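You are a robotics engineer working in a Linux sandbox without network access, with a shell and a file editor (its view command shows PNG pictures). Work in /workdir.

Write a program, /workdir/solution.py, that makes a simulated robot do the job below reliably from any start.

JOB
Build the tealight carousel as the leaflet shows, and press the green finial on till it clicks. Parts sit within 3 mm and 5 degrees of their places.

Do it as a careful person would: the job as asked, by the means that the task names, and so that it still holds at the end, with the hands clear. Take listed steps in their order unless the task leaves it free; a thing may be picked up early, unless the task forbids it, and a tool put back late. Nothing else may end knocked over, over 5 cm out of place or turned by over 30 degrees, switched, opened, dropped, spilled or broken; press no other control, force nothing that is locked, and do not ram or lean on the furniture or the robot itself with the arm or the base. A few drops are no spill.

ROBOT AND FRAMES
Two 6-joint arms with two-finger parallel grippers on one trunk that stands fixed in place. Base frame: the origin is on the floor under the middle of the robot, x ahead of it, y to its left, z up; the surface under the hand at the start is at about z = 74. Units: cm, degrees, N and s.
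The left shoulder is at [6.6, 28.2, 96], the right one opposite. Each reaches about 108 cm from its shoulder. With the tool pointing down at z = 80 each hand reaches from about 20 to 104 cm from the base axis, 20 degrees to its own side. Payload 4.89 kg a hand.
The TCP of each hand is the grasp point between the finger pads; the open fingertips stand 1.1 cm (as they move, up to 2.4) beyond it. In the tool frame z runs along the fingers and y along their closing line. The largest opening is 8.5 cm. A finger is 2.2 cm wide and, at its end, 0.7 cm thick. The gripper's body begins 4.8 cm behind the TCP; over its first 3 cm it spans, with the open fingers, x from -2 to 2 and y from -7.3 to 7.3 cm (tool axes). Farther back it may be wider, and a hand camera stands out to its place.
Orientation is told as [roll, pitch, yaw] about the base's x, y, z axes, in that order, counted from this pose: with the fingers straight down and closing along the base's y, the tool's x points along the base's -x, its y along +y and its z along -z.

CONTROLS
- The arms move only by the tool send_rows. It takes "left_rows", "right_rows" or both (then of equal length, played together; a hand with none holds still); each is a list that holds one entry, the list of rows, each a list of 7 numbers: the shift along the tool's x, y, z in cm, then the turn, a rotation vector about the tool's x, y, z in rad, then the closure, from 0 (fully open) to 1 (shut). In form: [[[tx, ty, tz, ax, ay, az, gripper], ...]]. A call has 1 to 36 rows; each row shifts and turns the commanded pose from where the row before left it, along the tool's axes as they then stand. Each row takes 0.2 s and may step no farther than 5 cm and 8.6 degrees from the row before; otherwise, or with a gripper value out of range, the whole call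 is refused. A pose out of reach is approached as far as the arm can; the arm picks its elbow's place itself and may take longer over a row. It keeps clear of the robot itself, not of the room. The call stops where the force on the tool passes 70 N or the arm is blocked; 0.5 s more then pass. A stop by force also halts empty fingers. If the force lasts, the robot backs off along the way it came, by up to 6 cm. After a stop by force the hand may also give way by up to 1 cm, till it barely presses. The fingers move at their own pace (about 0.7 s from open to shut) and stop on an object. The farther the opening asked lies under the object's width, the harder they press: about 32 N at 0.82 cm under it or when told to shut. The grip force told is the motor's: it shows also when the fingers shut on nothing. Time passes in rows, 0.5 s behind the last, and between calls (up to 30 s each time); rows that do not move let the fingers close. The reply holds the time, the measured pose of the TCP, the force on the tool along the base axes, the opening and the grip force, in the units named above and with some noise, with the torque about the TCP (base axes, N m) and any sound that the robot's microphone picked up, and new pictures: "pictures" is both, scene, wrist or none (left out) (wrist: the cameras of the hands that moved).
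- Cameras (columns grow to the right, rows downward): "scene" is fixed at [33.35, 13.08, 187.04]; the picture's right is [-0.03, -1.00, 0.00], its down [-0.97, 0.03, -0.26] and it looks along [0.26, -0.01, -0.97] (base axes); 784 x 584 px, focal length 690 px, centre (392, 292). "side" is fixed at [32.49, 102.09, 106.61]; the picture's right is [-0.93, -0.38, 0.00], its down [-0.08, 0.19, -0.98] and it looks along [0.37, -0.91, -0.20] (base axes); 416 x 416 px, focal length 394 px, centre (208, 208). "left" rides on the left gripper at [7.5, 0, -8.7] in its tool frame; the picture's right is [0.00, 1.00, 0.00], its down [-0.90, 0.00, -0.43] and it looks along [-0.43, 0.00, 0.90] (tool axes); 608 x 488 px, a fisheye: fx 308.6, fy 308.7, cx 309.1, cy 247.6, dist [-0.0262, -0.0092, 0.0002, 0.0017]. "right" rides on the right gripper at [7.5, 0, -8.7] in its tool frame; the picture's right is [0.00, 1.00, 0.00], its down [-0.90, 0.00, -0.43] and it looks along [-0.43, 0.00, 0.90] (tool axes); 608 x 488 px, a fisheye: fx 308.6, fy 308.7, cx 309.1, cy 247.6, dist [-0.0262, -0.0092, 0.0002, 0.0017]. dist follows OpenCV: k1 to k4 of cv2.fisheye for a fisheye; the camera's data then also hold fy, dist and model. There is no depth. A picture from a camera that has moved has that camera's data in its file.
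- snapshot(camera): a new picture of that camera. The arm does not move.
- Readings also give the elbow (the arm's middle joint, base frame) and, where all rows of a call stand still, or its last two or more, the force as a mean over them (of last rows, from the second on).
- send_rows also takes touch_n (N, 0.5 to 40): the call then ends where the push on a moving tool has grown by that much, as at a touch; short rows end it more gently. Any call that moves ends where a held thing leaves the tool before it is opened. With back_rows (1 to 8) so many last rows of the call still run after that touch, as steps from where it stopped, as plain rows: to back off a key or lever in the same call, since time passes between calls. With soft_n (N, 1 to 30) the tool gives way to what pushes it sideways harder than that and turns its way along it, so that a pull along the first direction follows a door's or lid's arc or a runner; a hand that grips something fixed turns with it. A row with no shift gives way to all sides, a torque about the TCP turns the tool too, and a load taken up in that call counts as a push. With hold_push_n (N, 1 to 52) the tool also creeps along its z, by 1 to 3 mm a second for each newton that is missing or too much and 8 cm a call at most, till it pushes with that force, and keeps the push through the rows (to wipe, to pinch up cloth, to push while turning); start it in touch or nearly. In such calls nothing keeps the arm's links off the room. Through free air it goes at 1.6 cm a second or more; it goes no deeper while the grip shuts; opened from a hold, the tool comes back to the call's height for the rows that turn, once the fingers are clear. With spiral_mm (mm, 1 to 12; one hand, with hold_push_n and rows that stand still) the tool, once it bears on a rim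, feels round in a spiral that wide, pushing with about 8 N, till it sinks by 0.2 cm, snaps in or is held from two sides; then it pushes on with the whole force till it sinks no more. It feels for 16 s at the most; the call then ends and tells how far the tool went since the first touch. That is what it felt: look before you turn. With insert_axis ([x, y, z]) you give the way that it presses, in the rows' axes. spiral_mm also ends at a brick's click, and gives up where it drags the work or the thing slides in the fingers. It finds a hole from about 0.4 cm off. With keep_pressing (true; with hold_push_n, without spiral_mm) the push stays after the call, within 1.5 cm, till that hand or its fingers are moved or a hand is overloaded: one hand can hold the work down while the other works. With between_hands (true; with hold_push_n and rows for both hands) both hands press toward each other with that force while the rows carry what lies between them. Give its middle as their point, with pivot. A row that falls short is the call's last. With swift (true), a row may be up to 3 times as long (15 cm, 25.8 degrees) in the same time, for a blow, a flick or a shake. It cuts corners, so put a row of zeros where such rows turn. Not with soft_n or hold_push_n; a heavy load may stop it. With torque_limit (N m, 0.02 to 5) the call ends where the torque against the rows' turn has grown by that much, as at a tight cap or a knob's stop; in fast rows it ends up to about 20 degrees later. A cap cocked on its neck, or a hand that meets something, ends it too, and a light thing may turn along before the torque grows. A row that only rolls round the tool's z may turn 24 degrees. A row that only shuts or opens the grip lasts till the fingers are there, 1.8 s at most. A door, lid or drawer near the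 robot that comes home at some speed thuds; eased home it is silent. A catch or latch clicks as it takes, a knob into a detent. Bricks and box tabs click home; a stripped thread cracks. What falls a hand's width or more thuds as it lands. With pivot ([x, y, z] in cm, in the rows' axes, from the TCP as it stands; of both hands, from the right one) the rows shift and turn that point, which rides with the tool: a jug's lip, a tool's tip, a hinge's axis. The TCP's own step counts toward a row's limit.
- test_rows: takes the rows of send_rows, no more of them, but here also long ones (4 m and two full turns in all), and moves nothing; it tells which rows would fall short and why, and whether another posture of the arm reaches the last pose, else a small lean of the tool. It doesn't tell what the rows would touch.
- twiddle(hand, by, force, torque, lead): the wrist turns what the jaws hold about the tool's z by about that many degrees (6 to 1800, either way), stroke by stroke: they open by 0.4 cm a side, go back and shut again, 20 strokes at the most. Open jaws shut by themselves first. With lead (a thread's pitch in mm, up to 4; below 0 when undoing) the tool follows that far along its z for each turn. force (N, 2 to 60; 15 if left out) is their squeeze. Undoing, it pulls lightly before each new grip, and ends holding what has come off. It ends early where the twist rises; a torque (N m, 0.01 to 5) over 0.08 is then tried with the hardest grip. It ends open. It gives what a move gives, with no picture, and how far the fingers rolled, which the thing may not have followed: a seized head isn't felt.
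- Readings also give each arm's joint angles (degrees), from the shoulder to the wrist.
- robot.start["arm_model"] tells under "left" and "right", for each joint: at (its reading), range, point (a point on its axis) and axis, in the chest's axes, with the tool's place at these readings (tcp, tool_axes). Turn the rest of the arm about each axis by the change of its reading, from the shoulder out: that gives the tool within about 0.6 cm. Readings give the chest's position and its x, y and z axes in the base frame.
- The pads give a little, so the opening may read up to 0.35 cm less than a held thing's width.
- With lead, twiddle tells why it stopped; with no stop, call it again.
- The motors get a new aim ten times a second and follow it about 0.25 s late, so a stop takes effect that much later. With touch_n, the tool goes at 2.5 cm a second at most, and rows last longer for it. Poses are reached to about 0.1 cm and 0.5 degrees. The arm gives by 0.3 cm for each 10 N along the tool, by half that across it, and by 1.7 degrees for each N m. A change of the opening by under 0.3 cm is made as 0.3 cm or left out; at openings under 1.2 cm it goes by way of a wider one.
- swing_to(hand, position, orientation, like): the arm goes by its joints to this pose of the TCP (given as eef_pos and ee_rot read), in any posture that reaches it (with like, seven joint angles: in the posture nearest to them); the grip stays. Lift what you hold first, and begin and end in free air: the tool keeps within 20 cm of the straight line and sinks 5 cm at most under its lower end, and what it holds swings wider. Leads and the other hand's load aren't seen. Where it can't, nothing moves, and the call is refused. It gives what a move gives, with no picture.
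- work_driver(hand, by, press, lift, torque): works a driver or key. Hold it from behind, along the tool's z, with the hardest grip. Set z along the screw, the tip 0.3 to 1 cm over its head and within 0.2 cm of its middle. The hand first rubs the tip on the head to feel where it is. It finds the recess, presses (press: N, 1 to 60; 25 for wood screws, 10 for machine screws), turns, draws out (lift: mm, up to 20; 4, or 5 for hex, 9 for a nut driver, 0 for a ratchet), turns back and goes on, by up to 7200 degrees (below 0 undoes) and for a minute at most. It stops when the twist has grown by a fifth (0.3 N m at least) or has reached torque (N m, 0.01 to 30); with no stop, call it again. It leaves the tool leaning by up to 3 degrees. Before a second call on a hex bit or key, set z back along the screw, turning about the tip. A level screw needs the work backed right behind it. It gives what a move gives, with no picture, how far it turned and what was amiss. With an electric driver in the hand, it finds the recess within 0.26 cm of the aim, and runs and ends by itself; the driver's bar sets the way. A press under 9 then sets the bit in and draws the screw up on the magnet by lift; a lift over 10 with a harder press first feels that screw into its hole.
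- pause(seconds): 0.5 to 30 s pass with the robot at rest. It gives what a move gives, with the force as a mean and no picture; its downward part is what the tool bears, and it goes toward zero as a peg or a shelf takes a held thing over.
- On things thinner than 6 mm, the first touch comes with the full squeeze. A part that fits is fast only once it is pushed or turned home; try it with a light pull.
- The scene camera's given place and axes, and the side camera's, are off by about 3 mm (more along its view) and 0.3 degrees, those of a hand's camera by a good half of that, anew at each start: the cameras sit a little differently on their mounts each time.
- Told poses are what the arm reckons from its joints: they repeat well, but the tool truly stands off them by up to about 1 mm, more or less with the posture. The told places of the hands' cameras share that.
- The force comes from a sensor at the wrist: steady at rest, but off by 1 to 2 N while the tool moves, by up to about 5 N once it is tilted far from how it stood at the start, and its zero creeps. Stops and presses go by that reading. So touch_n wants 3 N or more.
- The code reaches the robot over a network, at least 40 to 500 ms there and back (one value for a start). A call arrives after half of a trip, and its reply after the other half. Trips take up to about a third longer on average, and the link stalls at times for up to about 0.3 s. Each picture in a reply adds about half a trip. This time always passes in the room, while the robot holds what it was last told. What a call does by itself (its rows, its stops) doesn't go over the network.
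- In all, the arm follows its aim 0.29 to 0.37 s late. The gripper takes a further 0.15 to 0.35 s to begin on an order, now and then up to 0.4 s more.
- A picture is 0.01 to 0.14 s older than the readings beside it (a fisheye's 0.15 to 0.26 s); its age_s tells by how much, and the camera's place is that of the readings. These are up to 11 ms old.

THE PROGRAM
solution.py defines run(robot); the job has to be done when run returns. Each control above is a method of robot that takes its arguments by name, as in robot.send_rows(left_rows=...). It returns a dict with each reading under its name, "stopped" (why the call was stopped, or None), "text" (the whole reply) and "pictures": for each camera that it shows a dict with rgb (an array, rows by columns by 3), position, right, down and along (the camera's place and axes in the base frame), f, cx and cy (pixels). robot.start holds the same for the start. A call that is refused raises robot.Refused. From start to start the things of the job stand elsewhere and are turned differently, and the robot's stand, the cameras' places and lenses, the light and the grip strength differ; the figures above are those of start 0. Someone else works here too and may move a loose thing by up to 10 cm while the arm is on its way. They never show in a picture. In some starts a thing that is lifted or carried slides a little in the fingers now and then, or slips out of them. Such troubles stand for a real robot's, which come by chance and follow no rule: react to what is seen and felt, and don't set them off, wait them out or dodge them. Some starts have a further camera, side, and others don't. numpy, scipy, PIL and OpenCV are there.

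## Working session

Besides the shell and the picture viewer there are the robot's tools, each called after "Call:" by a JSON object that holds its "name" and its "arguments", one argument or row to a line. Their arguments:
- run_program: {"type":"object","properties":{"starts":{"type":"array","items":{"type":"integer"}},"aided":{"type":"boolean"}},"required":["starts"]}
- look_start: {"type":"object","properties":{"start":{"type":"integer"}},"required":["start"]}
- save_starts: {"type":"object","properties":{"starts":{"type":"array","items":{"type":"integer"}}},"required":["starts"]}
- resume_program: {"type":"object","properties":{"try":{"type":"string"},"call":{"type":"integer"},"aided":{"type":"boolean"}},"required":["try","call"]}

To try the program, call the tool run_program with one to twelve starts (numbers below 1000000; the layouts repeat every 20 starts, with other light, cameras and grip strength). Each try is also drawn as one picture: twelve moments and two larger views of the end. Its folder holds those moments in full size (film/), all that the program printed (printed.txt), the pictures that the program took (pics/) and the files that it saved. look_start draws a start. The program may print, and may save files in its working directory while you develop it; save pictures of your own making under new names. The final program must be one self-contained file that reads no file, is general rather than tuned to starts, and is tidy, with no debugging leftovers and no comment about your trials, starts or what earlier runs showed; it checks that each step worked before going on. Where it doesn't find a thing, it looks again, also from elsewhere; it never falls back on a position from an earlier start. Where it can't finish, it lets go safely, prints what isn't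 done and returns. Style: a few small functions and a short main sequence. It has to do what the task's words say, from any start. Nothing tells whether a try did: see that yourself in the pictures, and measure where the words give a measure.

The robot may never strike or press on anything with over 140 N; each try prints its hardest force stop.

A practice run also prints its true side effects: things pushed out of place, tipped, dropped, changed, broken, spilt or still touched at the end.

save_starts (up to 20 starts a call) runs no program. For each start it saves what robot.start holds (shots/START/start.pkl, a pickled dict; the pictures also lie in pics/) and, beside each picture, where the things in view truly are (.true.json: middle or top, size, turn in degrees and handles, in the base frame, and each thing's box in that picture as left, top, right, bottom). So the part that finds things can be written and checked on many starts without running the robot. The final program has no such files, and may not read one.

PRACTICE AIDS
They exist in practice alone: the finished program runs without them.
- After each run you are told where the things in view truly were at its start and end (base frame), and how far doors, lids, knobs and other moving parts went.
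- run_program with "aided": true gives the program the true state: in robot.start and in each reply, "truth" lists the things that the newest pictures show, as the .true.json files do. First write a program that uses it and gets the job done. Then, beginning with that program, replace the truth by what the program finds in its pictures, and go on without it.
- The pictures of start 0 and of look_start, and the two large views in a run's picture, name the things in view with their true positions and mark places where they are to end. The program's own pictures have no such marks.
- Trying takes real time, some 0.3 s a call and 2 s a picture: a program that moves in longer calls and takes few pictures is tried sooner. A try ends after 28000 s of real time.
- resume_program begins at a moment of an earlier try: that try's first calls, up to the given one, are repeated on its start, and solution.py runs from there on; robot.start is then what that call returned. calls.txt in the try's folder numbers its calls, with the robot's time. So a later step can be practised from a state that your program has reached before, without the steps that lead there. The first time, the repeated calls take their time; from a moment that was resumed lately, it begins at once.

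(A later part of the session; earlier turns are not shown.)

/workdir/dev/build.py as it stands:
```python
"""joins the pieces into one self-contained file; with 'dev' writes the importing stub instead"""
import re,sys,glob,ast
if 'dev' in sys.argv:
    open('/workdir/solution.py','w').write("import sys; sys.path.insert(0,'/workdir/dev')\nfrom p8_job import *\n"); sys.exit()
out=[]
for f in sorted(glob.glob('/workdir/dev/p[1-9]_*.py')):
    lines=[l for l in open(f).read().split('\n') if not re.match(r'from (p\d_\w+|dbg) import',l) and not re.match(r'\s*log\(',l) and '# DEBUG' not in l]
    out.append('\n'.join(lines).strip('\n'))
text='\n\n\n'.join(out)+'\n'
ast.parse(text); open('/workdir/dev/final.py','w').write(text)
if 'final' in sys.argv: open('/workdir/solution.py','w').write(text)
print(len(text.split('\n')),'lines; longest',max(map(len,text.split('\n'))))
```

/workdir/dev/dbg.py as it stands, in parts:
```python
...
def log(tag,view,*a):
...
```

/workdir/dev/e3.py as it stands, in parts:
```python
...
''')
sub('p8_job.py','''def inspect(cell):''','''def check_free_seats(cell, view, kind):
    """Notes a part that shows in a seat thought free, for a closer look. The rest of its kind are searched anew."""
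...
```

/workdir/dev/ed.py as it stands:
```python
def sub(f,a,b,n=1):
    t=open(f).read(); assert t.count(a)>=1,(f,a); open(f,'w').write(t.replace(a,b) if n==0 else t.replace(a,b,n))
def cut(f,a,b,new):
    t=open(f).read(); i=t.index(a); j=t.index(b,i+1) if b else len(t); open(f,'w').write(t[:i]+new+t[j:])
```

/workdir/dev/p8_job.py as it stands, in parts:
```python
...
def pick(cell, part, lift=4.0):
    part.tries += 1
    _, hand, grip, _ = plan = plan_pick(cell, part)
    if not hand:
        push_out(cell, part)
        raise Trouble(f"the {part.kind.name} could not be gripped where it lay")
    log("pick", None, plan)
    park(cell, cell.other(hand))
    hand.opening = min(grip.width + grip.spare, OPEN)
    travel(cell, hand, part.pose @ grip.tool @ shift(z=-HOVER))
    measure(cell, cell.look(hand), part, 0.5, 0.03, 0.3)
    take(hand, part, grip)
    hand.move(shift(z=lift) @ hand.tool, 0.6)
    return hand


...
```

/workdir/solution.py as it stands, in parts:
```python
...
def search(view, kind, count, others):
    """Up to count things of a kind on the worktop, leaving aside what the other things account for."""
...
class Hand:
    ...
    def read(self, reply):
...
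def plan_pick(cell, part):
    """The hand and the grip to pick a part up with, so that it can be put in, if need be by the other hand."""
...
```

Call:
{"name": "run_program", "arguments": {
  "starts": [136,137,138,139,140,141,142,143,116,117,118,119],
  "aided": false
}}

```text
start 136: the program ran to its end; ended at 1420 s after 652 calls; force stops 0; side effects: none; picture: runs/049_start136/film.png
truly, at the start (base frame, cm): carousel base middle [72.9, 3.5, 76.0], turned -90.0 degrees; tealight middle [63.2, 37.1, 75.1], turned 42.0 degrees; tealight middle [56.3, 19.7, 75.1], turned -161.0 degrees; tealight middle [71.6, 38.6, 75.1], turned -27.0 degrees; tealight middle [68.9, 18.8, 75.1], turned 150.0 degrees; green mast middle [77.9, 29.3, 80.3], turned 87.0 degrees; brass spindle middle [85.1, 18.5, 77.5], turned -148.0 degrees; red hub middle [52.2, -18.8, 75.3], turned 65.0 degrees; wooden vane middle [54.4, -0.2, 75.1], turned -42.0 degrees; wooden vane middle [79.8, -13.2, 75.1], turned 31.0 degrees; wooden vane middle [57.9, -32.5, 75.1], turned -8.0 degrees; wooden vane middle [88.1, -11.4, 75.1], turned 65.0 degrees; wooden vane middle [58.2, -10.4, 75.1], turned -12.0 degrees; wooden vane middle [87.5, -35.4, 75.1], turned 95.0 degrees; green finial middle [87.5, -0.9, 74.9], turned 52.0 degrees; mast holder middle [77.8, 26.6, 75.3], turned -93.0 degrees
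truly, at the end (base frame, cm): carousel base middle [72.9, 3.5, 76.0], turned -90.0 degrees; tealight middle [77.5, -1.1, 76.9], turned 12.0 degrees; tealight middle [77.6, 8.1, 76.9], turned -161.0 degrees; tealight middle [68.2, -1.2, 76.9], turned -57.0 degrees; tealight middle [68.2, 8.1, 76.9], turned 146.0 degrees; green mast middle [72.9, 3.5, 81.5], turned 72.0 degrees; brass spindle middle [72.9, 3.5, 89.0], turned -163.0 degrees; red hub middle [72.9, 3.5, 90.0], turned 90.0 degrees; wooden vane middle [73.0, 9.9, 91.0], turned 90.0 degrees; wooden vane middle [78.6, 6.7, 91.0], turned 30.0 degrees; wooden vane middle [67.3, 0.3, 91.0], turned -150.0 degrees; wooden vane middle [78.5, 0.2, 91.0], turned -30.0 degrees; wooden vane middle [72.9, -2.9, 91.0], turned -90.0 degrees; wooden vane middle [67.4, 6.8, 91.0], turned 150.0 degrees; green finial middle [72.9, 3.5, 93.1], turned -124.0 degrees; pink tablet middle [41.9, -62.0, 79.0], turned -90.0 degrees
Trouble: the vane slipped out of the right hand.
Trouble: the vane slipped out of the left hand.
Trouble: the vane slipped out of the right hand.
The carousel is built, and the finial has clicked on.

start 137: the program ran to its end; ended at 1365 s after 578 calls; force stops 0; side effects: none; picture: runs/049_start137/film.png
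truly, at the start (base frame, cm): carousel base middle [62.7, 10.7, 76.0], turned -89.0 degrees; tealight middle [72.7, 39.3, 75.1], turned 110.0 degrees; tealight middle [53.5, 27.9, 75.1], turned -138.0 degrees; tealight middle [39.0, 18.7, 75.1], turned 171.0 degrees; tealight middle [63.3, 44.8, 75.1], turned -126.0 degrees; green mast middle [61.3, 32.3, 80.3], turned 87.0 degrees; brass spindle middle [48.9, 22.5, 77.5], turned 18.0 degrees; red hub middle [43.6, 6.8, 75.3], turned -61.0 degrees; wooden vane middle [43.7, -28.0, 75.1], turned -142.0 degrees; wooden vane middle [45.6, -16.3, 75.1], turned 152.0 degrees; wooden vane middle [78.2, -30.8, 75.1], turned -51.0 degrees; wooden vane middle [67.1, -41.7, 75.1], turned 170.0 degrees; wooden vane middle [74.3, -17.5, 75.1], turned -114.0 degrees; wooden vane middle [56.2, -14.1, 75.1], turned 78.0 degrees; green finial middle [45.7, -4.3, 74.9], turned -178.0 degrees; vane holder middle [62.2, -19.5, 75.4], turned -90.0 degrees
truly, at the end (base frame, cm): carousel base middle [62.7, 10.7, 76.0], turned -89.0 degrees; tealight middle [67.5, 6.1, 76.9], turned 78.0 degrees; tealight middle [58.1, 15.3, 76.9], turned -155.0 degrees; tealight middle [67.3, 15.5, 76.9], turned 171.0 degrees; tealight middle [58.1, 6.0, 76.9], turned -157.0 degrees; green mast middle [62.7, 10.7, 81.5], turned 64.0 degrees; brass spindle middle [62.8, 10.7, 89.0], turned 13.0 degrees; red hub middle [62.7, 10.7, 90.0], turned -58.0 degrees; wooden vane middle [65.8, 16.4, 91.0], turned 62.0 degrees; wooden vane middle [59.7, 5.1, 91.0], turned -118.0 degrees; wooden vane middle [59.4, 16.2, 91.0], turned 122.0 degrees; wooden vane middle [56.3, 10.5, 91.0], turned -178.0 degrees; wooden vane middle [66.1, 5.2, 91.0], turned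 -58.0 degrees; wooden vane middle [69.2, 10.9, 91.0], turned 2.0 degrees; green finial middle [62.8, 10.7, 93.1], turned 155.0 degrees; pink tablet middle [31.9, -57.0, 79.0], turned -90.0 degrees
Trouble: the finial slipped out of the left hand.
Trouble: the finial slipped out of the left hand.
The carousel is built, and the finial has clicked on.

start 138: the program ran to its end; ended at 1179 s after 573 calls; force stops 0; side effects: none; picture: runs/049_start138/film.png
truly, at the start (base frame, cm): carousel base middle [69.7, 8.2, 76.0], turned -88.0 degrees; tealight middle [40.1, 26.6, 75.1], turned -137.0 degrees; tealight middle [48.5, 28.8, 75.1], turned -79.0 degrees; tealight middle [63.4, 30.5, 75.1], turned 100.0 degrees; tealight middle [59.6, 23.0, 75.1], turned -90.0 degrees; green mast middle [74.9, 36.6, 80.3], turned 78.0 degrees; brass spindle middle [76.5, 21.0, 77.5], turned 68.0 degrees; red hub middle [49.6, 0.4, 75.3], turned 57.0 degrees; wooden vane middle [44.2, 11.9, 75.1], turned 137.0 degrees; wooden vane middle [56.9, -9.2, 75.1], turned 85.0 degrees; wooden vane middle [80.6, -9.8, 75.1], turned 89.0 degrees; wooden vane middle [82.2, -22.4, 75.1], turned -29.0 degrees; wooden vane middle [41.9, -16.0, 75.1], turned -105.0 degrees; wooden vane middle [56.2, -23.9, 75.1], turned -74.0 degrees; green finial middle [84.9, -41.5, 74.9], turned 112.0 degrees; mast holder middle [74.3, 33.9, 75.3], turned -102.0 degrees
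truly, at the end (base frame, cm): carousel base middle [69.7, 8.2, 76.0], turned -88.0 degrees; tealight middle [74.5, 3.7, 76.9], turned -147.0 degrees; tealight middle [65.1, 3.4, 76.9], turned -107.0 degrees; tealight middle [74.2, 13.0, 76.9], turned 86.0 degrees; tealight middle [64.9, 12.8, 76.9], turned -114.0 degrees; green mast middle [69.7, 8.2, 81.5], turned 47.0 degrees; brass spindle middle [69.6, 8.2, 89.0], turned 63.0 degrees; red hub middle [69.6, 8.2, 90.0], turned 63.0 degrees; wooden vane middle [66.2, 13.6, 91.0], turned 123.0 degrees; wooden vane middle [73.1, 2.8, 91.0], turned -57.0 degrees; wooden vane middle [76.1, 8.5, 91.0], turned 3.0 degrees; wooden vane middle [66.7, 2.4, 91.0], turned -117.0 degrees; wooden vane middle [72.6, 13.9, 91.0], turned 63.0 degrees; wooden vane middle [63.2, 7.9, 91.0], turned -177.0 degrees; green finial middle [69.6, 8.2, 93.1], turned -91.0 degrees; pink tablet middle [36.9, -57.0, 79.0], turned -90.0 degrees
Trouble: the tealight slipped out of the left hand.
Trouble: the vane slipped out of the left hand.
Trouble: the vane slipped out of the left hand.
The carousel is built, and the finial has clicked on.

start 139: the program ran to its end; ended at 1304 s after 538 calls; force stops 0; side effects: none; picture: runs/049_start139/film.png
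truly, at the start (base frame, cm): carousel base middle [62.9, 8.5, 76.0], turned -90.0 degrees; tealight middle [60.9, 30.9, 75.1], turned -18.0 degrees; tealight middle [58.1, 23.1, 75.1], turned -152.0 degrees; tealight middle [45.9, 16.2, 75.1], turned -26.0 degrees; tealight middle [52.6, 35.1, 75.1], turned -132.0 degrees; green mast middle [70.0, 29.2, 80.3], turned 86.0 degrees; brass spindle middle [47.5, 22.9, 77.5], turned 165.0 degrees; red hub middle [75.7, -39.3, 75.3], turned -174.0 degrees; wooden vane middle [44.3, 6.6, 75.1], turned 75.0 degrees; wooden vane middle [36.6, -14.2, 75.1], turned -44.0 degrees; wooden vane middle [51.3, -9.3, 75.1], turned -15.0 degrees; wooden vane middle [81.2, -1.3, 75.1], turned -34.0 degrees; wooden vane middle [81.2, -25.5, 75.1], turned -55.0 degrees; wooden vane middle [49.0, -22.4, 75.1], turned 111.0 degrees; green finial middle [48.2, -5.2, 74.9], turned 165.0 degrees; vane holder middle [62.2, -19.5, 75.4], turned -90.0 degrees
truly, at the end (base frame, cm): carousel base middle [62.9, 8.5, 76.0], turned -90.0 degrees; tealight middle [58.3, 3.8, 76.9], turned -46.0 degrees; tealight middle [58.2, 13.1, 76.9], turned -166.0 degrees; tealight middle [67.6, 13.2, 76.9], turned -26.0 degrees; tealight middle [67.6, 3.9, 76.9], turned -163.0 degrees; green mast middle [62.9, 8.5, 81.5], turned 73.0 degrees; brass spindle middle [62.9, 8.5, 89.0], turned 149.0 degrees; red hub middle [62.9, 8.5, 90.0], turned -119.0 degrees; wooden vane middle [59.7, 2.9, 91.0], turned -119.0 degrees; wooden vane middle [56.4, 8.4, 91.0], turned -179.0 degrees; wooden vane middle [69.3, 8.6, 91.0], turned 1.0 degrees; wooden vane middle [66.2, 2.9, 91.0], turned -59.0 degrees; wooden vane middle [59.6, 14.0, 91.0], turned 121.0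 degrees; wooden vane middle [66.0, 14.1, 91.0], turned 61.0 degrees; green finial middle [62.9, 8.5, 93.1], turned 119.0 degrees; pink tablet middle [31.9, -57.0, 79.0], turned -90.0 degrees
The carousel is built, and the finial has clicked on.

start 140: the program ran to its end; ended at 1279 s after 618 calls; force stops 0; side effects: none; picture: runs/049_start140/film.png
truly, at the start (base frame, cm): carousel base middle [63.8, 7.8, 76.0], turned -86.0 degrees; tealight middle [40.6, 22.2, 75.1], turned -24.0 degrees; tealight middle [68.1, 24.7, 75.1], turned 98.0 degrees; tealight middle [80.8, 14.9, 75.1], turned 24.0 degrees; tealight middle [47.6, 10.2, 75.1], turned 122.0 degrees; green mast middle [59.7, 36.8, 80.3], turned 74.0 degrees; brass spindle middle [60.2, 23.4, 77.5], turned -126.0 degrees; red hub middle [37.9, 13.5, 75.3], turned -176.0 degrees; wooden vane middle [55.9, -9.3, 75.1], turned 3.0 degrees; wooden vane middle [83.3, -6.9, 75.1], turned -20.0 degrees; wooden vane middle [84.3, -19.7, 75.1], turned -119.0 degrees; wooden vane middle [35.5, -2.3, 75.1], turned -13.0 degrees; wooden vane middle [46.1, -20.5, 75.1], turned -114.0 degrees; wooden vane middle [48.6, -32.6, 75.1], turned 111.0 degrees; green finial middle [52.1, -17.1, 74.9], turned -34.0 degrees; vane holder middle [65.5, -19.1, 75.4], turned -87.0 degrees
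truly, at the end (base frame, cm): carousel base middle [63.8, 7.8, 76.0], turned -86.0 degrees; tealight middle [59.3, 2.8, 76.9], turned -41.0 degrees; tealight middle [68.1, 12.8, 76.9], turned 90.0 degrees; tealight middle [68.7, 3.5, 76.9], turned 17.0 degrees; tealight middle [58.8, 12.2, 76.9], turned 126.0 degrees; green mast middle [63.8, 7.8, 81.5], turned 46.0 degrees; brass spindle middle [63.8, 7.8, 89.0], turned -137.0 degrees; red hub middle [63.8, 7.8, 90.0], turned 124.0 degrees; wooden vane middle [67.4, 2.4, 91.0], turned -56.0 degrees; wooden vane middle [60.9, 2.0, 91.0], turned -116.0 degrees; wooden vane middle [57.4, 7.4, 91.0], turned -176.0 degrees; wooden vane middle [60.2, 13.2, 91.0], turned 124.0 degrees; wooden vane middle [70.2, 8.2, 91.0], turned 4.0 degrees; wooden vane middle [66.6, 13.6, 91.0], turned 64.0 degrees; green finial middle [63.8, 7.8, 93.1], turned 40.0 degrees; pink tablet middle [31.9, -57.0, 79.0], turned -90.0 degrees
Trouble: the tealight slipped out of the left hand.
Trouble: the hub slipped out of the left hand.
Trouble: the vane slipped out of the right hand.
Trouble: the finial slipped out of the right hand.
The carousel is built, and the finial has clicked on.

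start 141: the program ran to its end; ended at 1076 s after 526 calls; force stops 0; side effects: none; picture: runs/049_start141/film.png
truly, at the start (base frame, cm): carousel base middle [84.0, -2.0, 76.0], turned 9.0 degrees; tealight middle [62.7, 9.0, 75.1], turned 62.0 degrees; tealight middle [67.1, 40.1, 75.1], turned 164.0 degrees; tealight middle [52.2, 18.9, 75.1], turned -83.0 degrees; tealight middle [64.7, 28.4, 75.1], turned -17.0 degrees; green mast middle [73.0, 23.7, 80.3], turned 94.0 degrees; brass spindle middle [68.1, 5.0, 77.5], turned 107.0 degrees; red hub middle [66.8, -1.5, 75.3], turned -85.0 degrees; wooden vane middle [73.3, -40.2, 75.1], turned -109.0 degrees; wooden vane middle [73.0, -17.6, 76.5], turned 0.0 degrees; wooden vane middle [47.1, 2.1, 75.1], turned 5.0 degrees; wooden vane middle [55.0, -32.8, 75.1], turned -110.0 degrees; wooden vane middle [55.2, -11.6, 75.1], turned 90.0 degrees; wooden vane middle [77.1, -26.3, 75.1], turned 170.0 degrees; green finial middle [84.7, -35.0, 74.9], turned 52.0 degrees; vane holder middle [67.2, -24.5, 75.4], turned -90.0 degrees
truly, at the end (base frame, cm): carousel base middle [84.0, -2.0, 76.0], turned 9.0 degrees; tealight middle [78.7, 1.9, 76.9], turned 48.0 degrees; tealight middle [87.9, 3.4, 76.9], turned 158.0 degrees; tealight middle [89.3, -5.8, 76.9], turned 165.0 degrees; tealight middle [80.2, -7.3, 76.9], turned -51.0 degrees; green mast middle [84.0, -2.0, 81.5], turned -20.0 degrees; brass spindle middle [84.0, -2.0, 89.0], turned 63.0 degrees; red hub middle [84.0, -2.0, 90.0], turned -81.0 degrees; wooden vane middle [79.0, -6.1, 91.0], turned -141.0 degrees; wooden vane middle [78.0, 0.3, 91.0], turned 159.0 degrees; wooden vane middle [89.0, 2.1, 91.0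], turned 39.0 degrees; wooden vane middle [85.0, -8.4, 91.0], turned -81.0 degrees; wooden vane middle [83.0, 4.4, 91.0], turned 99.0 degrees; wooden vane middle [90.0, -4.3, 91.0], turned -21.0 degrees; green finial middle [84.0, -2.0, 93.1], turned 156.0 degrees; pink tablet middle [36.9, -62.0, 79.0], turned -90.0 degrees
The carousel is built, and the finial has clicked on.

start 142: the program ran to its end; ended at 1130 s after 559 calls; force stops 0; side effects: none; picture: runs/049_start142/film.png
truly, at the start (base frame, cm): carousel base middle [49.5, 5.5, 76.0], turned -8.0 degrees; tealight middle [66.5, 30.5, 75.1], turned -3.0 degrees; tealight middle [72.1, 40.5, 75.1], turned 14.0 degrees; tealight middle [56.0, 28.4, 75.1], turned 145.0 degrees; tealight middle [68.5, 7.3, 75.1], turned -13.0 degrees; green mast middle [66.0, 22.8, 80.3], turned 108.0 degrees; brass spindle middle [78.5, 0.3, 77.5], turned -114.0 degrees; red hub middle [91.3, -15.1, 75.3], turned 136.0 degrees; wooden vane middle [86.7, -25.1, 75.1], turned -19.0 degrees; wooden vane middle [53.8, -20.1, 75.1], turned -35.0 degrees; wooden vane middle [80.7, 12.0, 75.1], turned 94.0 degrees; wooden vane middle [72.6, -18.7, 76.5], turned 4.0 degrees; wooden vane middle [90.8, -2.1, 75.1], turned -52.0 degrees; wooden vane middle [55.6, -34.7, 75.1], turned -61.0 degrees; green finial middle [34.9, -0.5, 74.9], turned -177.0 degrees; vane holder middle [66.7, -16.8, 75.4], turned -86.0 degrees
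truly, at the end (base frame, cm): carousel base middle [49.5, 5.5, 76.0], turned -8.0 degrees; tealight middle [54.8, 9.4, 76.9], turned -29.0 degrees; tealight middle [44.2, 1.5, 76.9], turned -28.0 degrees; tealight middle [45.5, 10.7, 76.9], turned 137.0 degrees; tealight middle [53.5, 0.2, 76.9], turned -19.0 degrees; green mast middle [49.5, 5.5, 81.5], turned 82.0 degrees; brass spindle middle [49.5, 5.5, 89.0], turned -115.0 degrees; red hub middle [49.5, 5.5, 90.0], turned 172.0 degrees; wooden vane middle [45.5, 0.5, 91.0], turned -128.0 degrees; wooden vane middle [51.9, -0.5, 91.0], turned -68.0 degrees; wooden vane middle [43.1, 6.5, 91.0], turned 172.0 degrees; wooden vane middle [53.5, 10.5, 91.0], turned 52.0 degrees; wooden vane middle [47.1, 11.5, 91.0], turned 112.0 degrees; wooden vane middle [55.9, 4.6, 91.0], turned -8.0 degrees; green finial middle [49.5, 5.5, 93.1], turned -64.0 degrees; pink tablet middle [36.9, -57.0, 79.0], turned -90.0 degrees
The carousel is built, and the finial has clicked on.

start 143: the program ran to its end; ended at 1198 s after 552 calls; force stops 0; side effects: none; picture: runs/049_start143/film.png
truly, at the start (base frame, cm): carousel base middle [71.5, 13.0, 76.0], turned -95.0 degrees; tealight middle [63.0, 45.1, 75.1], turned -126.0 degrees; tealight middle [58.1, 37.3, 75.1], turned -110.0 degrees; tealight middle [71.2, 49.6, 75.1], turned 177.0 degrees; tealight middle [45.0, 45.8, 75.1], turned 133.0 degrees; green mast middle [67.2, 34.3, 80.3], turned 92.0 degrees; brass spindle middle [56.9, 18.9, 77.5], turned -99.0 degrees; red hub middle [53.6, -14.3, 75.3], turned 46.0 degrees; wooden vane middle [79.2, -4.5, 75.1], turned -76.0 degrees; wooden vane middle [65.8, -28.7, 76.3], turned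 -25.0 degrees; wooden vane middle [81.8, -34.3, 75.1], turned 78.0 degrees; wooden vane middle [88.6, -8.5, 75.1], turned 23.0 degrees; wooden vane middle [48.9, 4.0, 75.1], turned 72.0 degrees; wooden vane middle [61.9, -6.6, 75.1], turned -107.0 degrees; green finial middle [55.7, 26.4, 74.9], turned -34.0 degrees; vane holder middle [67.2, -14.5, 75.4], turned -90.0 degrees
truly, at the end (base frame, cm): carousel base middle [71.5, 13.0, 76.0], turned -95.0 degrees; tealight middle [76.5, 17.3, 76.9], turned -159.0 degrees; tealight middle [67.3, 18.1, 76.9], turned -131.0 degrees; tealight middle [66.4, 8.8, 76.9], turned 143.0 degrees; tealight middle [75.7, 8.0, 76.9], turned 84.0 degrees; green mast middle [71.5, 13.0, 81.5], turned 70.0 degrees; brass spindle middle [71.5, 13.0, 89.0], turned -102.0 degrees; red hub middle [71.5, 13.0, 90.0], turned 85.0 degrees; wooden vane middle [70.9, 6.6, 91.0], turned -95.0 degrees; wooden vane middle [72.1, 19.4, 91.0], turned 85.0 degrees; wooden vane middle [65.6, 10.3, 91.0], turned -155.0 degrees; wooden vane middle [77.3, 15.7, 91.0], turned 25.0 degrees; wooden vane middle [66.2, 16.7, 91.1], turned 145.0 degrees; wooden vane middle [76.7, 9.3, 91.0], turned -35.0 degrees; green finial middle [71.5, 13.0, 93.1], turned -126.0 degrees; pink tablet middle [36.9, -52.0, 79.0], turned -90.0 degrees
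Trouble: the vane slipped out of the right hand.
The carousel is built, and the finial has clicked on.

start 116: the program ran to its end; ended at 1371 s after 574 calls; force stops 0; side effects: none; picture: runs/049_start116/film.png
truly, at the start (base frame, cm): carousel base middle [72.9, 3.5, 76.0], turned -90.0 degrees; tealight middle [63.2, 37.1, 75.1], turned 42.0 degrees; tealight middle [56.3, 19.7, 75.1], turned -161.0 degrees; tealight middle [71.6, 38.6, 75.1], turned -27.0 degrees; tealight middle [68.9, 18.8, 75.1], turned 150.0 degrees; green mast middle [77.9, 29.3, 80.3], turned 87.0 degrees; brass spindle middle [85.1, 18.5, 77.5], turned -148.0 degrees; red hub middle [52.2, -18.8, 75.3], turned 65.0 degrees; wooden vane middle [54.4, -0.2, 75.1], turned -42.0 degrees; wooden vane middle [79.8, -13.2, 75.1], turned 31.0 degrees; wooden vane middle [57.9, -32.5, 75.1], turned -8.0 degrees; wooden vane middle [88.1, -11.4, 75.1], turned 65.0 degrees; wooden vane middle [58.2, -10.4, 75.1], turned -12.0 degrees; wooden vane middle [87.5, -35.4, 75.1], turned 95.0 degrees; green finial middle [87.5, -0.9, 74.9], turned 52.0 degrees; vane holder middle [72.2, -24.5, 75.4], turned -90.0 degrees
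truly, at the end (base frame, cm): carousel base middle [72.9, 3.5, 76.0], turned -90.0 degrees; tealight middle [77.6, -1.1, 76.9], turned 13.0 degrees; tealight middle [77.6, 8.2, 76.9], turned -162.0 degrees; tealight middle [68.2, -1.2, 76.9], turned -58.0 degrees; tealight middle [68.3, 8.2, 76.9], turned 137.0 degrees; green mast middle [72.9, 3.5, 81.5], turned 66.0 degrees; brass spindle middle [72.9, 3.5, 89.0], turned -164.0 degrees; red hub middle [72.9, 3.4, 90.0], turned 89.0 degrees; wooden vane middle [67.4, 6.7, 91.0], turned 149.0 degrees; wooden vane middle [78.5, 0.2, 91.0], turned -31.0 degrees; wooden vane middle [72.9, -3.0, 91.0], turned -91.0 degrees; wooden vane middle [78.5, 6.6, 91.0], turned 29.0 degrees; wooden vane middle [73.0, 9.9, 91.0], turned 89.0 degrees; wooden vane middle [67.3, 0.3, 91.0], turned -151.0 degrees; green finial middle [72.9, 3.5, 93.1], turned 159.0 degrees; pink tablet middle [41.9, -62.0, 79.0], turned -90.0 degrees
The carousel is built, and the finial has clicked on.

start 117: the program ran to its end; ended at 1288 s after 610 calls; force stops 0; side effects: none; picture: runs/049_start117/film.png
truly, at the start (base frame, cm): carousel base middle [62.7, 10.7, 76.0], turned -89.0 degrees; tealight middle [72.7, 39.3, 75.1], turned 110.0 degrees; tealight middle [53.5, 27.9, 75.1], turned -138.0 degrees; tealight middle [39.0, 18.7, 75.1], turned 171.0 degrees; tealight middle [63.3, 44.8, 75.1], turned -126.0 degrees; green mast middle [61.3, 32.3, 80.3], turned 87.0 degrees; brass spindle middle [48.9, 22.5, 77.5], turned 18.0 degrees; red hub middle [43.6, 6.8, 75.3], turned -61.0 degrees; wooden vane middle [43.7, -28.0, 75.1], turned -142.0 degrees; wooden vane middle [45.6, -16.3, 75.1], turned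 152.0 degrees; wooden vane middle [78.2, -30.8, 75.1], turned -51.0 degrees; wooden vane middle [67.1, -41.7, 75.1], turned 170.0 degrees; wooden vane middle [74.3, -17.5, 75.1], turned -114.0 degrees; wooden vane middle [56.2, -14.1, 75.1], turned 78.0 degrees; green finial middle [45.7, -4.3, 74.9], turned -178.0 degrees; mast holder middle [61.1, 29.6, 75.3], turned -93.0 degrees
truly, at the end (base frame, cm): carousel base middle [62.7, 10.7, 76.0], turned -89.0 degrees; tealight middle [67.3, 15.4, 76.9], turned 95.0 degrees; tealight middle [58.0, 15.3, 76.9], turned -153.0 degrees; tealight middle [67.4, 6.2, 76.9], turned 147.0 degrees; tealight middle [58.1, 6.0, 76.9], turned -169.0 degrees; green mast middle [62.7, 10.7, 81.5], turned 59.0 degrees; brass spindle middle [62.8, 10.7, 89.0], turned 6.0 degrees; red hub middle [62.7, 10.7, 90.0], turned -59.0 degrees; wooden vane middle [65.9, 16.4, 91.0], turned 61.0 degrees; wooden vane middle [59.6, 5.1, 91.0], turned -119.0 degrees; wooden vane middle [59.4, 16.3, 91.0], turned 121.0 degrees; wooden vane middle [56.3, 10.6, 91.0], turned -179.0 degrees; wooden vane middle [66.0, 5.2, 91.0], turned -59.0 degrees; wooden vane middle [69.2, 10.8, 91.0], turned 1.0 degrees; green finial middle [62.8, 10.7, 93.1], turned -88.0 degrees; pink tablet middle [31.9, -57.0, 79.0], turned -90.0 degrees
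Trouble: the tealight slipped out of the left hand.
The carousel is built, and the finial has clicked on.

start 118: the program ran to its end; ended at 1177 s after 593 calls; force stops 0; side effects: none; picture: runs/049_start118/film.png
truly, at the start (base frame, cm): carousel base middle [69.7, 8.2, 76.0], turned -88.0 degrees; tealight middle [40.1, 26.6, 75.1], turned -137.0 degrees; tealight middle [48.5, 28.8, 75.1], turned -79.0 degrees; tealight middle [63.4, 30.5, 75.1], turned 100.0 degrees; tealight middle [59.6, 23.0, 75.1], turned -90.0 degrees; green mast middle [74.9, 36.6, 80.3], turned 78.0 degrees; brass spindle middle [76.5, 21.0, 77.5], turned 68.0 degrees; red hub middle [49.6, 0.4, 75.3], turned 57.0 degrees; wooden vane middle [44.2, 11.9, 75.1], turned 137.0 degrees; wooden vane middle [56.9, -9.2, 75.1], turned 85.0 degrees; wooden vane middle [80.6, -9.8, 75.1], turned 89.0 degrees; wooden vane middle [82.2, -22.4, 75.1], turned -29.0 degrees; wooden vane middle [41.9, -16.0, 75.1], turned -105.0 degrees; wooden vane middle [56.2, -23.9, 75.1], turned -74.0 degrees; green finial middle [84.9, -41.5, 74.9], turned 112.0 degrees; vane holder middle [67.2, -19.5, 75.4], turned -90.0 degrees
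truly, at the end (base frame, cm): carousel base middle [69.7, 8.2, 76.0], turned -88.0 degrees; tealight middle [65.1, 3.4, 76.9], turned -136.0 degrees; tealight middle [74.5, 3.8, 76.9], turned -94.0 degrees; tealight middle [74.1, 13.1, 76.9], turned 85.0 degrees; tealight middle [64.9, 12.7, 76.9], turned -99.0 degrees; green mast middle [69.7, 8.2, 81.5], turned 48.0 degrees; brass spindle middle [69.7, 8.2, 89.0], turned 64.0 degrees; red hub middle [69.7, 8.2, 90.0], turned 62.0 degrees; wooden vane middle [76.1, 8.4, 91.0], turned 2.0 degrees; wooden vane middle [66.6, 2.5, 91.0], turned -118.0 degrees; wooden vane middle [73.0, 2.7, 91.0], turned -58.0 degrees; wooden vane middle [72.7, 13.8, 91.0], turned 62.0 degrees; wooden vane middle [63.2, 8.0, 91.0], turned -178.0 degrees; wooden vane middle [66.3, 13.7, 91.0], turned 122.0 degrees; green finial middle [69.7, 8.2, 93.1], turned -91.0 degrees; pink tablet middle [36.9, -57.0, 79.0], turned -90.0 degrees
Trouble: the tealight is not where it was.
Trouble: the vane slipped out of the right hand.
Trouble: the vane slipped out of the left hand.
The carousel is built, and the finial has clicked on.

start 119: the program ran to its end; ended at 1198 s after 584 calls; force stops 0; side effects: none; picture: runs/049_start119/film.png
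truly, at the start (base frame, cm): carousel base middle [62.9, 8.5, 76.0], turned -90.0 degrees; tealight middle [60.9, 30.9, 75.1], turned -18.0 degrees; tealight middle [58.1, 23.1, 75.1], turned -152.0 degrees; tealight middle [45.9, 16.2, 75.1], turned -26.0 degrees; tealight middle [52.6, 35.1, 75.1], turned -132.0 degrees; green mast middle [70.0, 29.2, 80.3], turned 86.0 degrees; brass spindle middle [47.5, 22.9, 77.5], turned 165.0 degrees; red hub middle [75.7, -39.3, 75.3], turned -174.0 degrees; wooden vane middle [44.3, 6.6, 75.1], turned 75.0 degrees; wooden vane middle [36.6, -14.2, 75.1], turned -44.0 degrees; wooden vane middle [51.3, -9.3, 75.1], turned -15.0 degrees; wooden vane middle [81.2, -1.3, 75.1], turned -34.0 degrees; wooden vane middle [81.2, -25.5, 75.1], turned -55.0 degrees; wooden vane middle [49.0, -22.4, 75.1], turned 111.0 degrees; green finial middle [48.2, -5.2, 74.9], turned 165.0 degrees; vane holder middle [62.2, -19.5, 75.4], turned -90.0 degrees
truly, at the end (base frame, cm): carousel base middle [62.9, 8.5, 76.0], turned -90.0 degrees; tealight middle [58.3, 3.8, 76.9], turned -48.0 degrees; tealight middle [58.3, 13.2, 76.9], turned -167.0 degrees; tealight middle [67.5, 13.2, 76.9], turned -25.0 degrees; tealight middle [67.6, 3.9, 76.9], turned -161.0 degrees; green mast middle [62.9, 8.5, 81.5], turned 66.0 degrees; brass spindle middle [62.9, 8.5, 89.0], turned 158.0 degrees; red hub middle [62.9, 8.5, 90.0], turned -120.0 degrees; wooden vane middle [66.1, 2.9, 91.0], turned -60.0 degrees; wooden vane middle [59.7, 14.1, 91.0], turned 120.0 degrees; wooden vane middle [69.4, 8.4, 91.0], turned 0.0 degrees; wooden vane middle [59.7, 2.9, 91.0], turned -120.0 degrees; wooden vane middle [56.5, 8.5, 91.0], turned 180.0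 degrees; wooden vane middle [66.2, 14.1, 91.0], turned 60.0 degrees; green finial middle [62.9, 8.5, 93.1], turned 119.0 degrees; pink tablet middle [31.9, -57.0, 79.0], turned -90.0 degrees
The carousel is built, and the finial has clicked on.
```

```bash
cd /workdir && cmp solution.py runs/049_start119/solution.py && echo same && python - <<'E'
import ast,re,collections
src=open('solution.py').read(); t=ast.parse(src)
names=collections.Counter(re.findall(r'\w+',src))
for n in ast.walk(t):
    if isinstance(n,(ast.FunctionDef,ast.ClassDef)) and names[n.name]<2: print('unused def',n.name)
    if isinstance(n,ast.FunctionDef):
        body=ast.get_source_segment(src,n); c=collections.Counter(re.findall(r'\w+',body))
        for m in ast.walk(n):
            if isinstance(m,ast.Name) and isinstance(m.ctx,ast.Store) and c[m.id]<2 and m.id!='_': print('unused local',n.name,m.id)
        for a in n.args.args:
            if c[a.arg]<2 and a.arg!='self': print('unused arg',n.name,a.arg)
for n in t.body:
    if isinstance(n,ast.Assign):
        for m in ast.walk(n):
            if isinstance(m,ast.Name) and isinstance(m.ctx,ast.Store) and names[m.id]<2: print('unused global',m.id)
L=sorted(((n.end_lineno-n.lineno+1,n.name) for n in ast.walk(t) if isinstance(n,ast.FunctionDef)),reverse=True); print(L[:8],len(L))
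print([l for l in src.split('\n') if re.search(r'truth|open\(|pickle|start ?\d|trial|debug|DEBUG|imwrite|\bprint\(',l)])
E
grep -n "^import\|^from" solution.py; grep -c slipped runs/04[89]_*/printed.txt
```

```text
same
unused local pick plan
[(32, 'survey'), (32, 'plan_pick'), (25, 'refine'), (25, 'put_in'), (23, 'search'), (23, 'line_up'), (22, 'install'), (21, 'match')] 201
['            print(f"Trouble: {trouble}.")', '    print("Not done: " + ", ".join(undone) if undone else "The carousel is built, and the finial has clicked on.")']
6:import contextlib
7:import functools
8:import itertools
9:from collections import Counter, namedtuple
11:import cv2
12:import numpy as np
13:from scipy.spatial import ConvexHull, cKDTree
14:from scipy.spatial.transform import Rotation
runs/048_start124/printed.txt:0
runs/048_start125/printed.txt:0
runs/048_start126/printed.txt:2
runs/048_start127/printed.txt:0
runs/048_start128/printed.txt:0
runs/048_start129/printed.txt:4
runs/048_start130/printed.txt:0
runs/048_start131/printed.txt:2
runs/048_start132/printed.txt:0
runs/048_start133/printed.txt:1
runs/048_start134/printed.txt:1
runs/048_start135/printed.txt:0
runs/049_start116/printed.txt:0
runs/049_start117/printed.txt:1
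runs/049_start118/printed.txt:2
runs/049_start119/printed.txt:0
runs/049_start136/printed.txt:3
runs/049_start137/printed.txt:2
runs/049_start138/printed.txt:3
runs/049_start139/printed.txt:0
runs/049_start140/printed.txt:4
runs/049_start141/printed.txt:0
runs/049_start142/printed.txt:0
runs/049_start143/printed.txt:1
```

View /workdir/runs/049_start140/film.png

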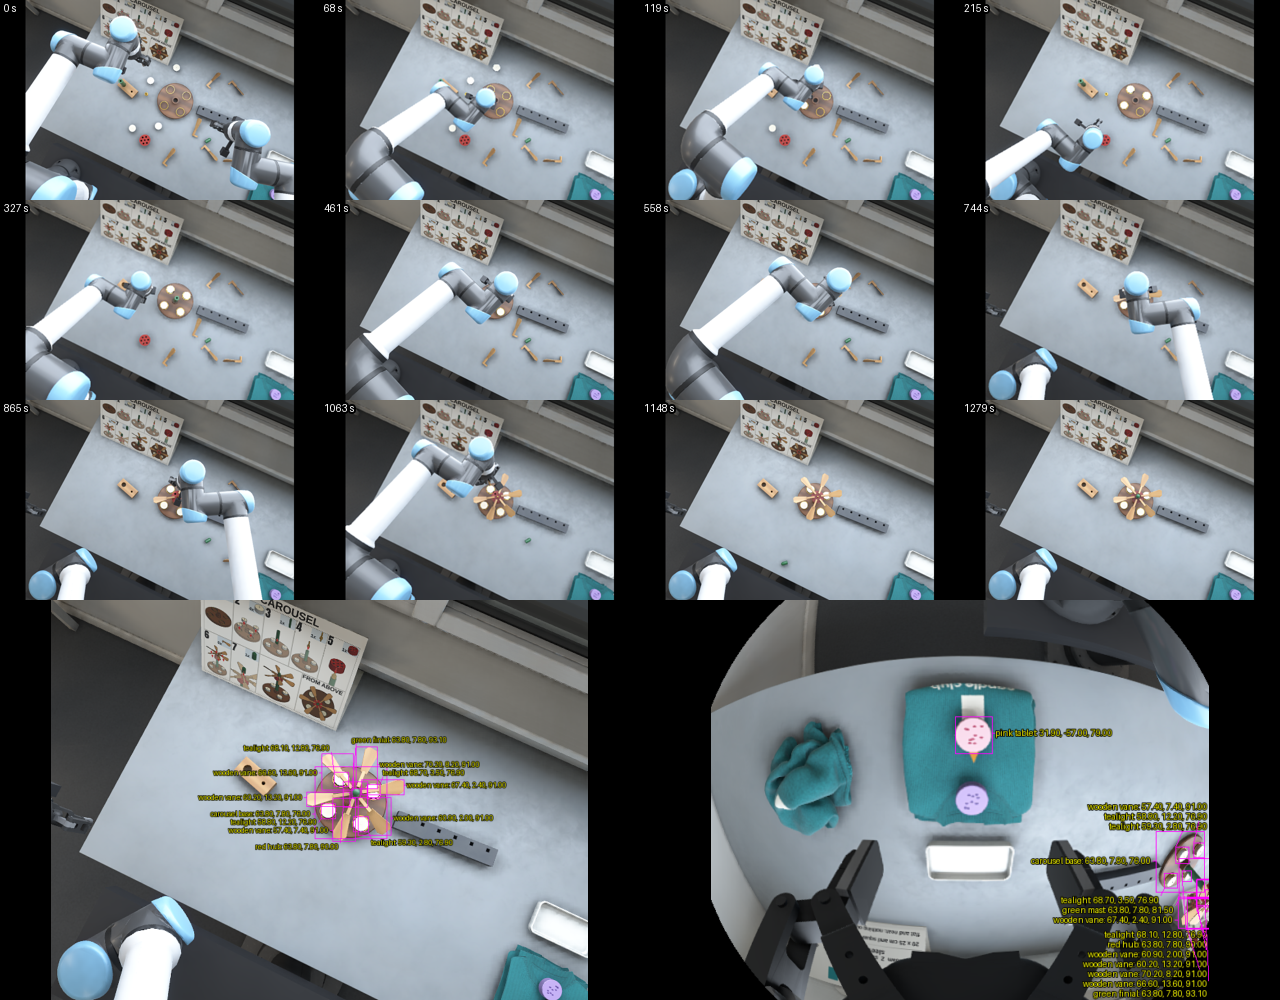

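```bash
cd /workdir/dev && python - <<'E'
from ed import sub
sub('p8_job.py','_, hand, grip, _ = plan = plan_pick(cell, part)','_, hand, grip, _ = plan_pick(cell, part)')
sub('p8_job.py','log("pick", None, plan)','log("pick", None, hand)')
E
python build.py final && diff good_048.py ../solution.py
```

```text
1915 lines; longest 120
1628c1628
<     _, hand, grip, _ = plan = plan_pick(cell, part)
---
>     _, hand, grip, _ = plan_pick(cell, part)
```

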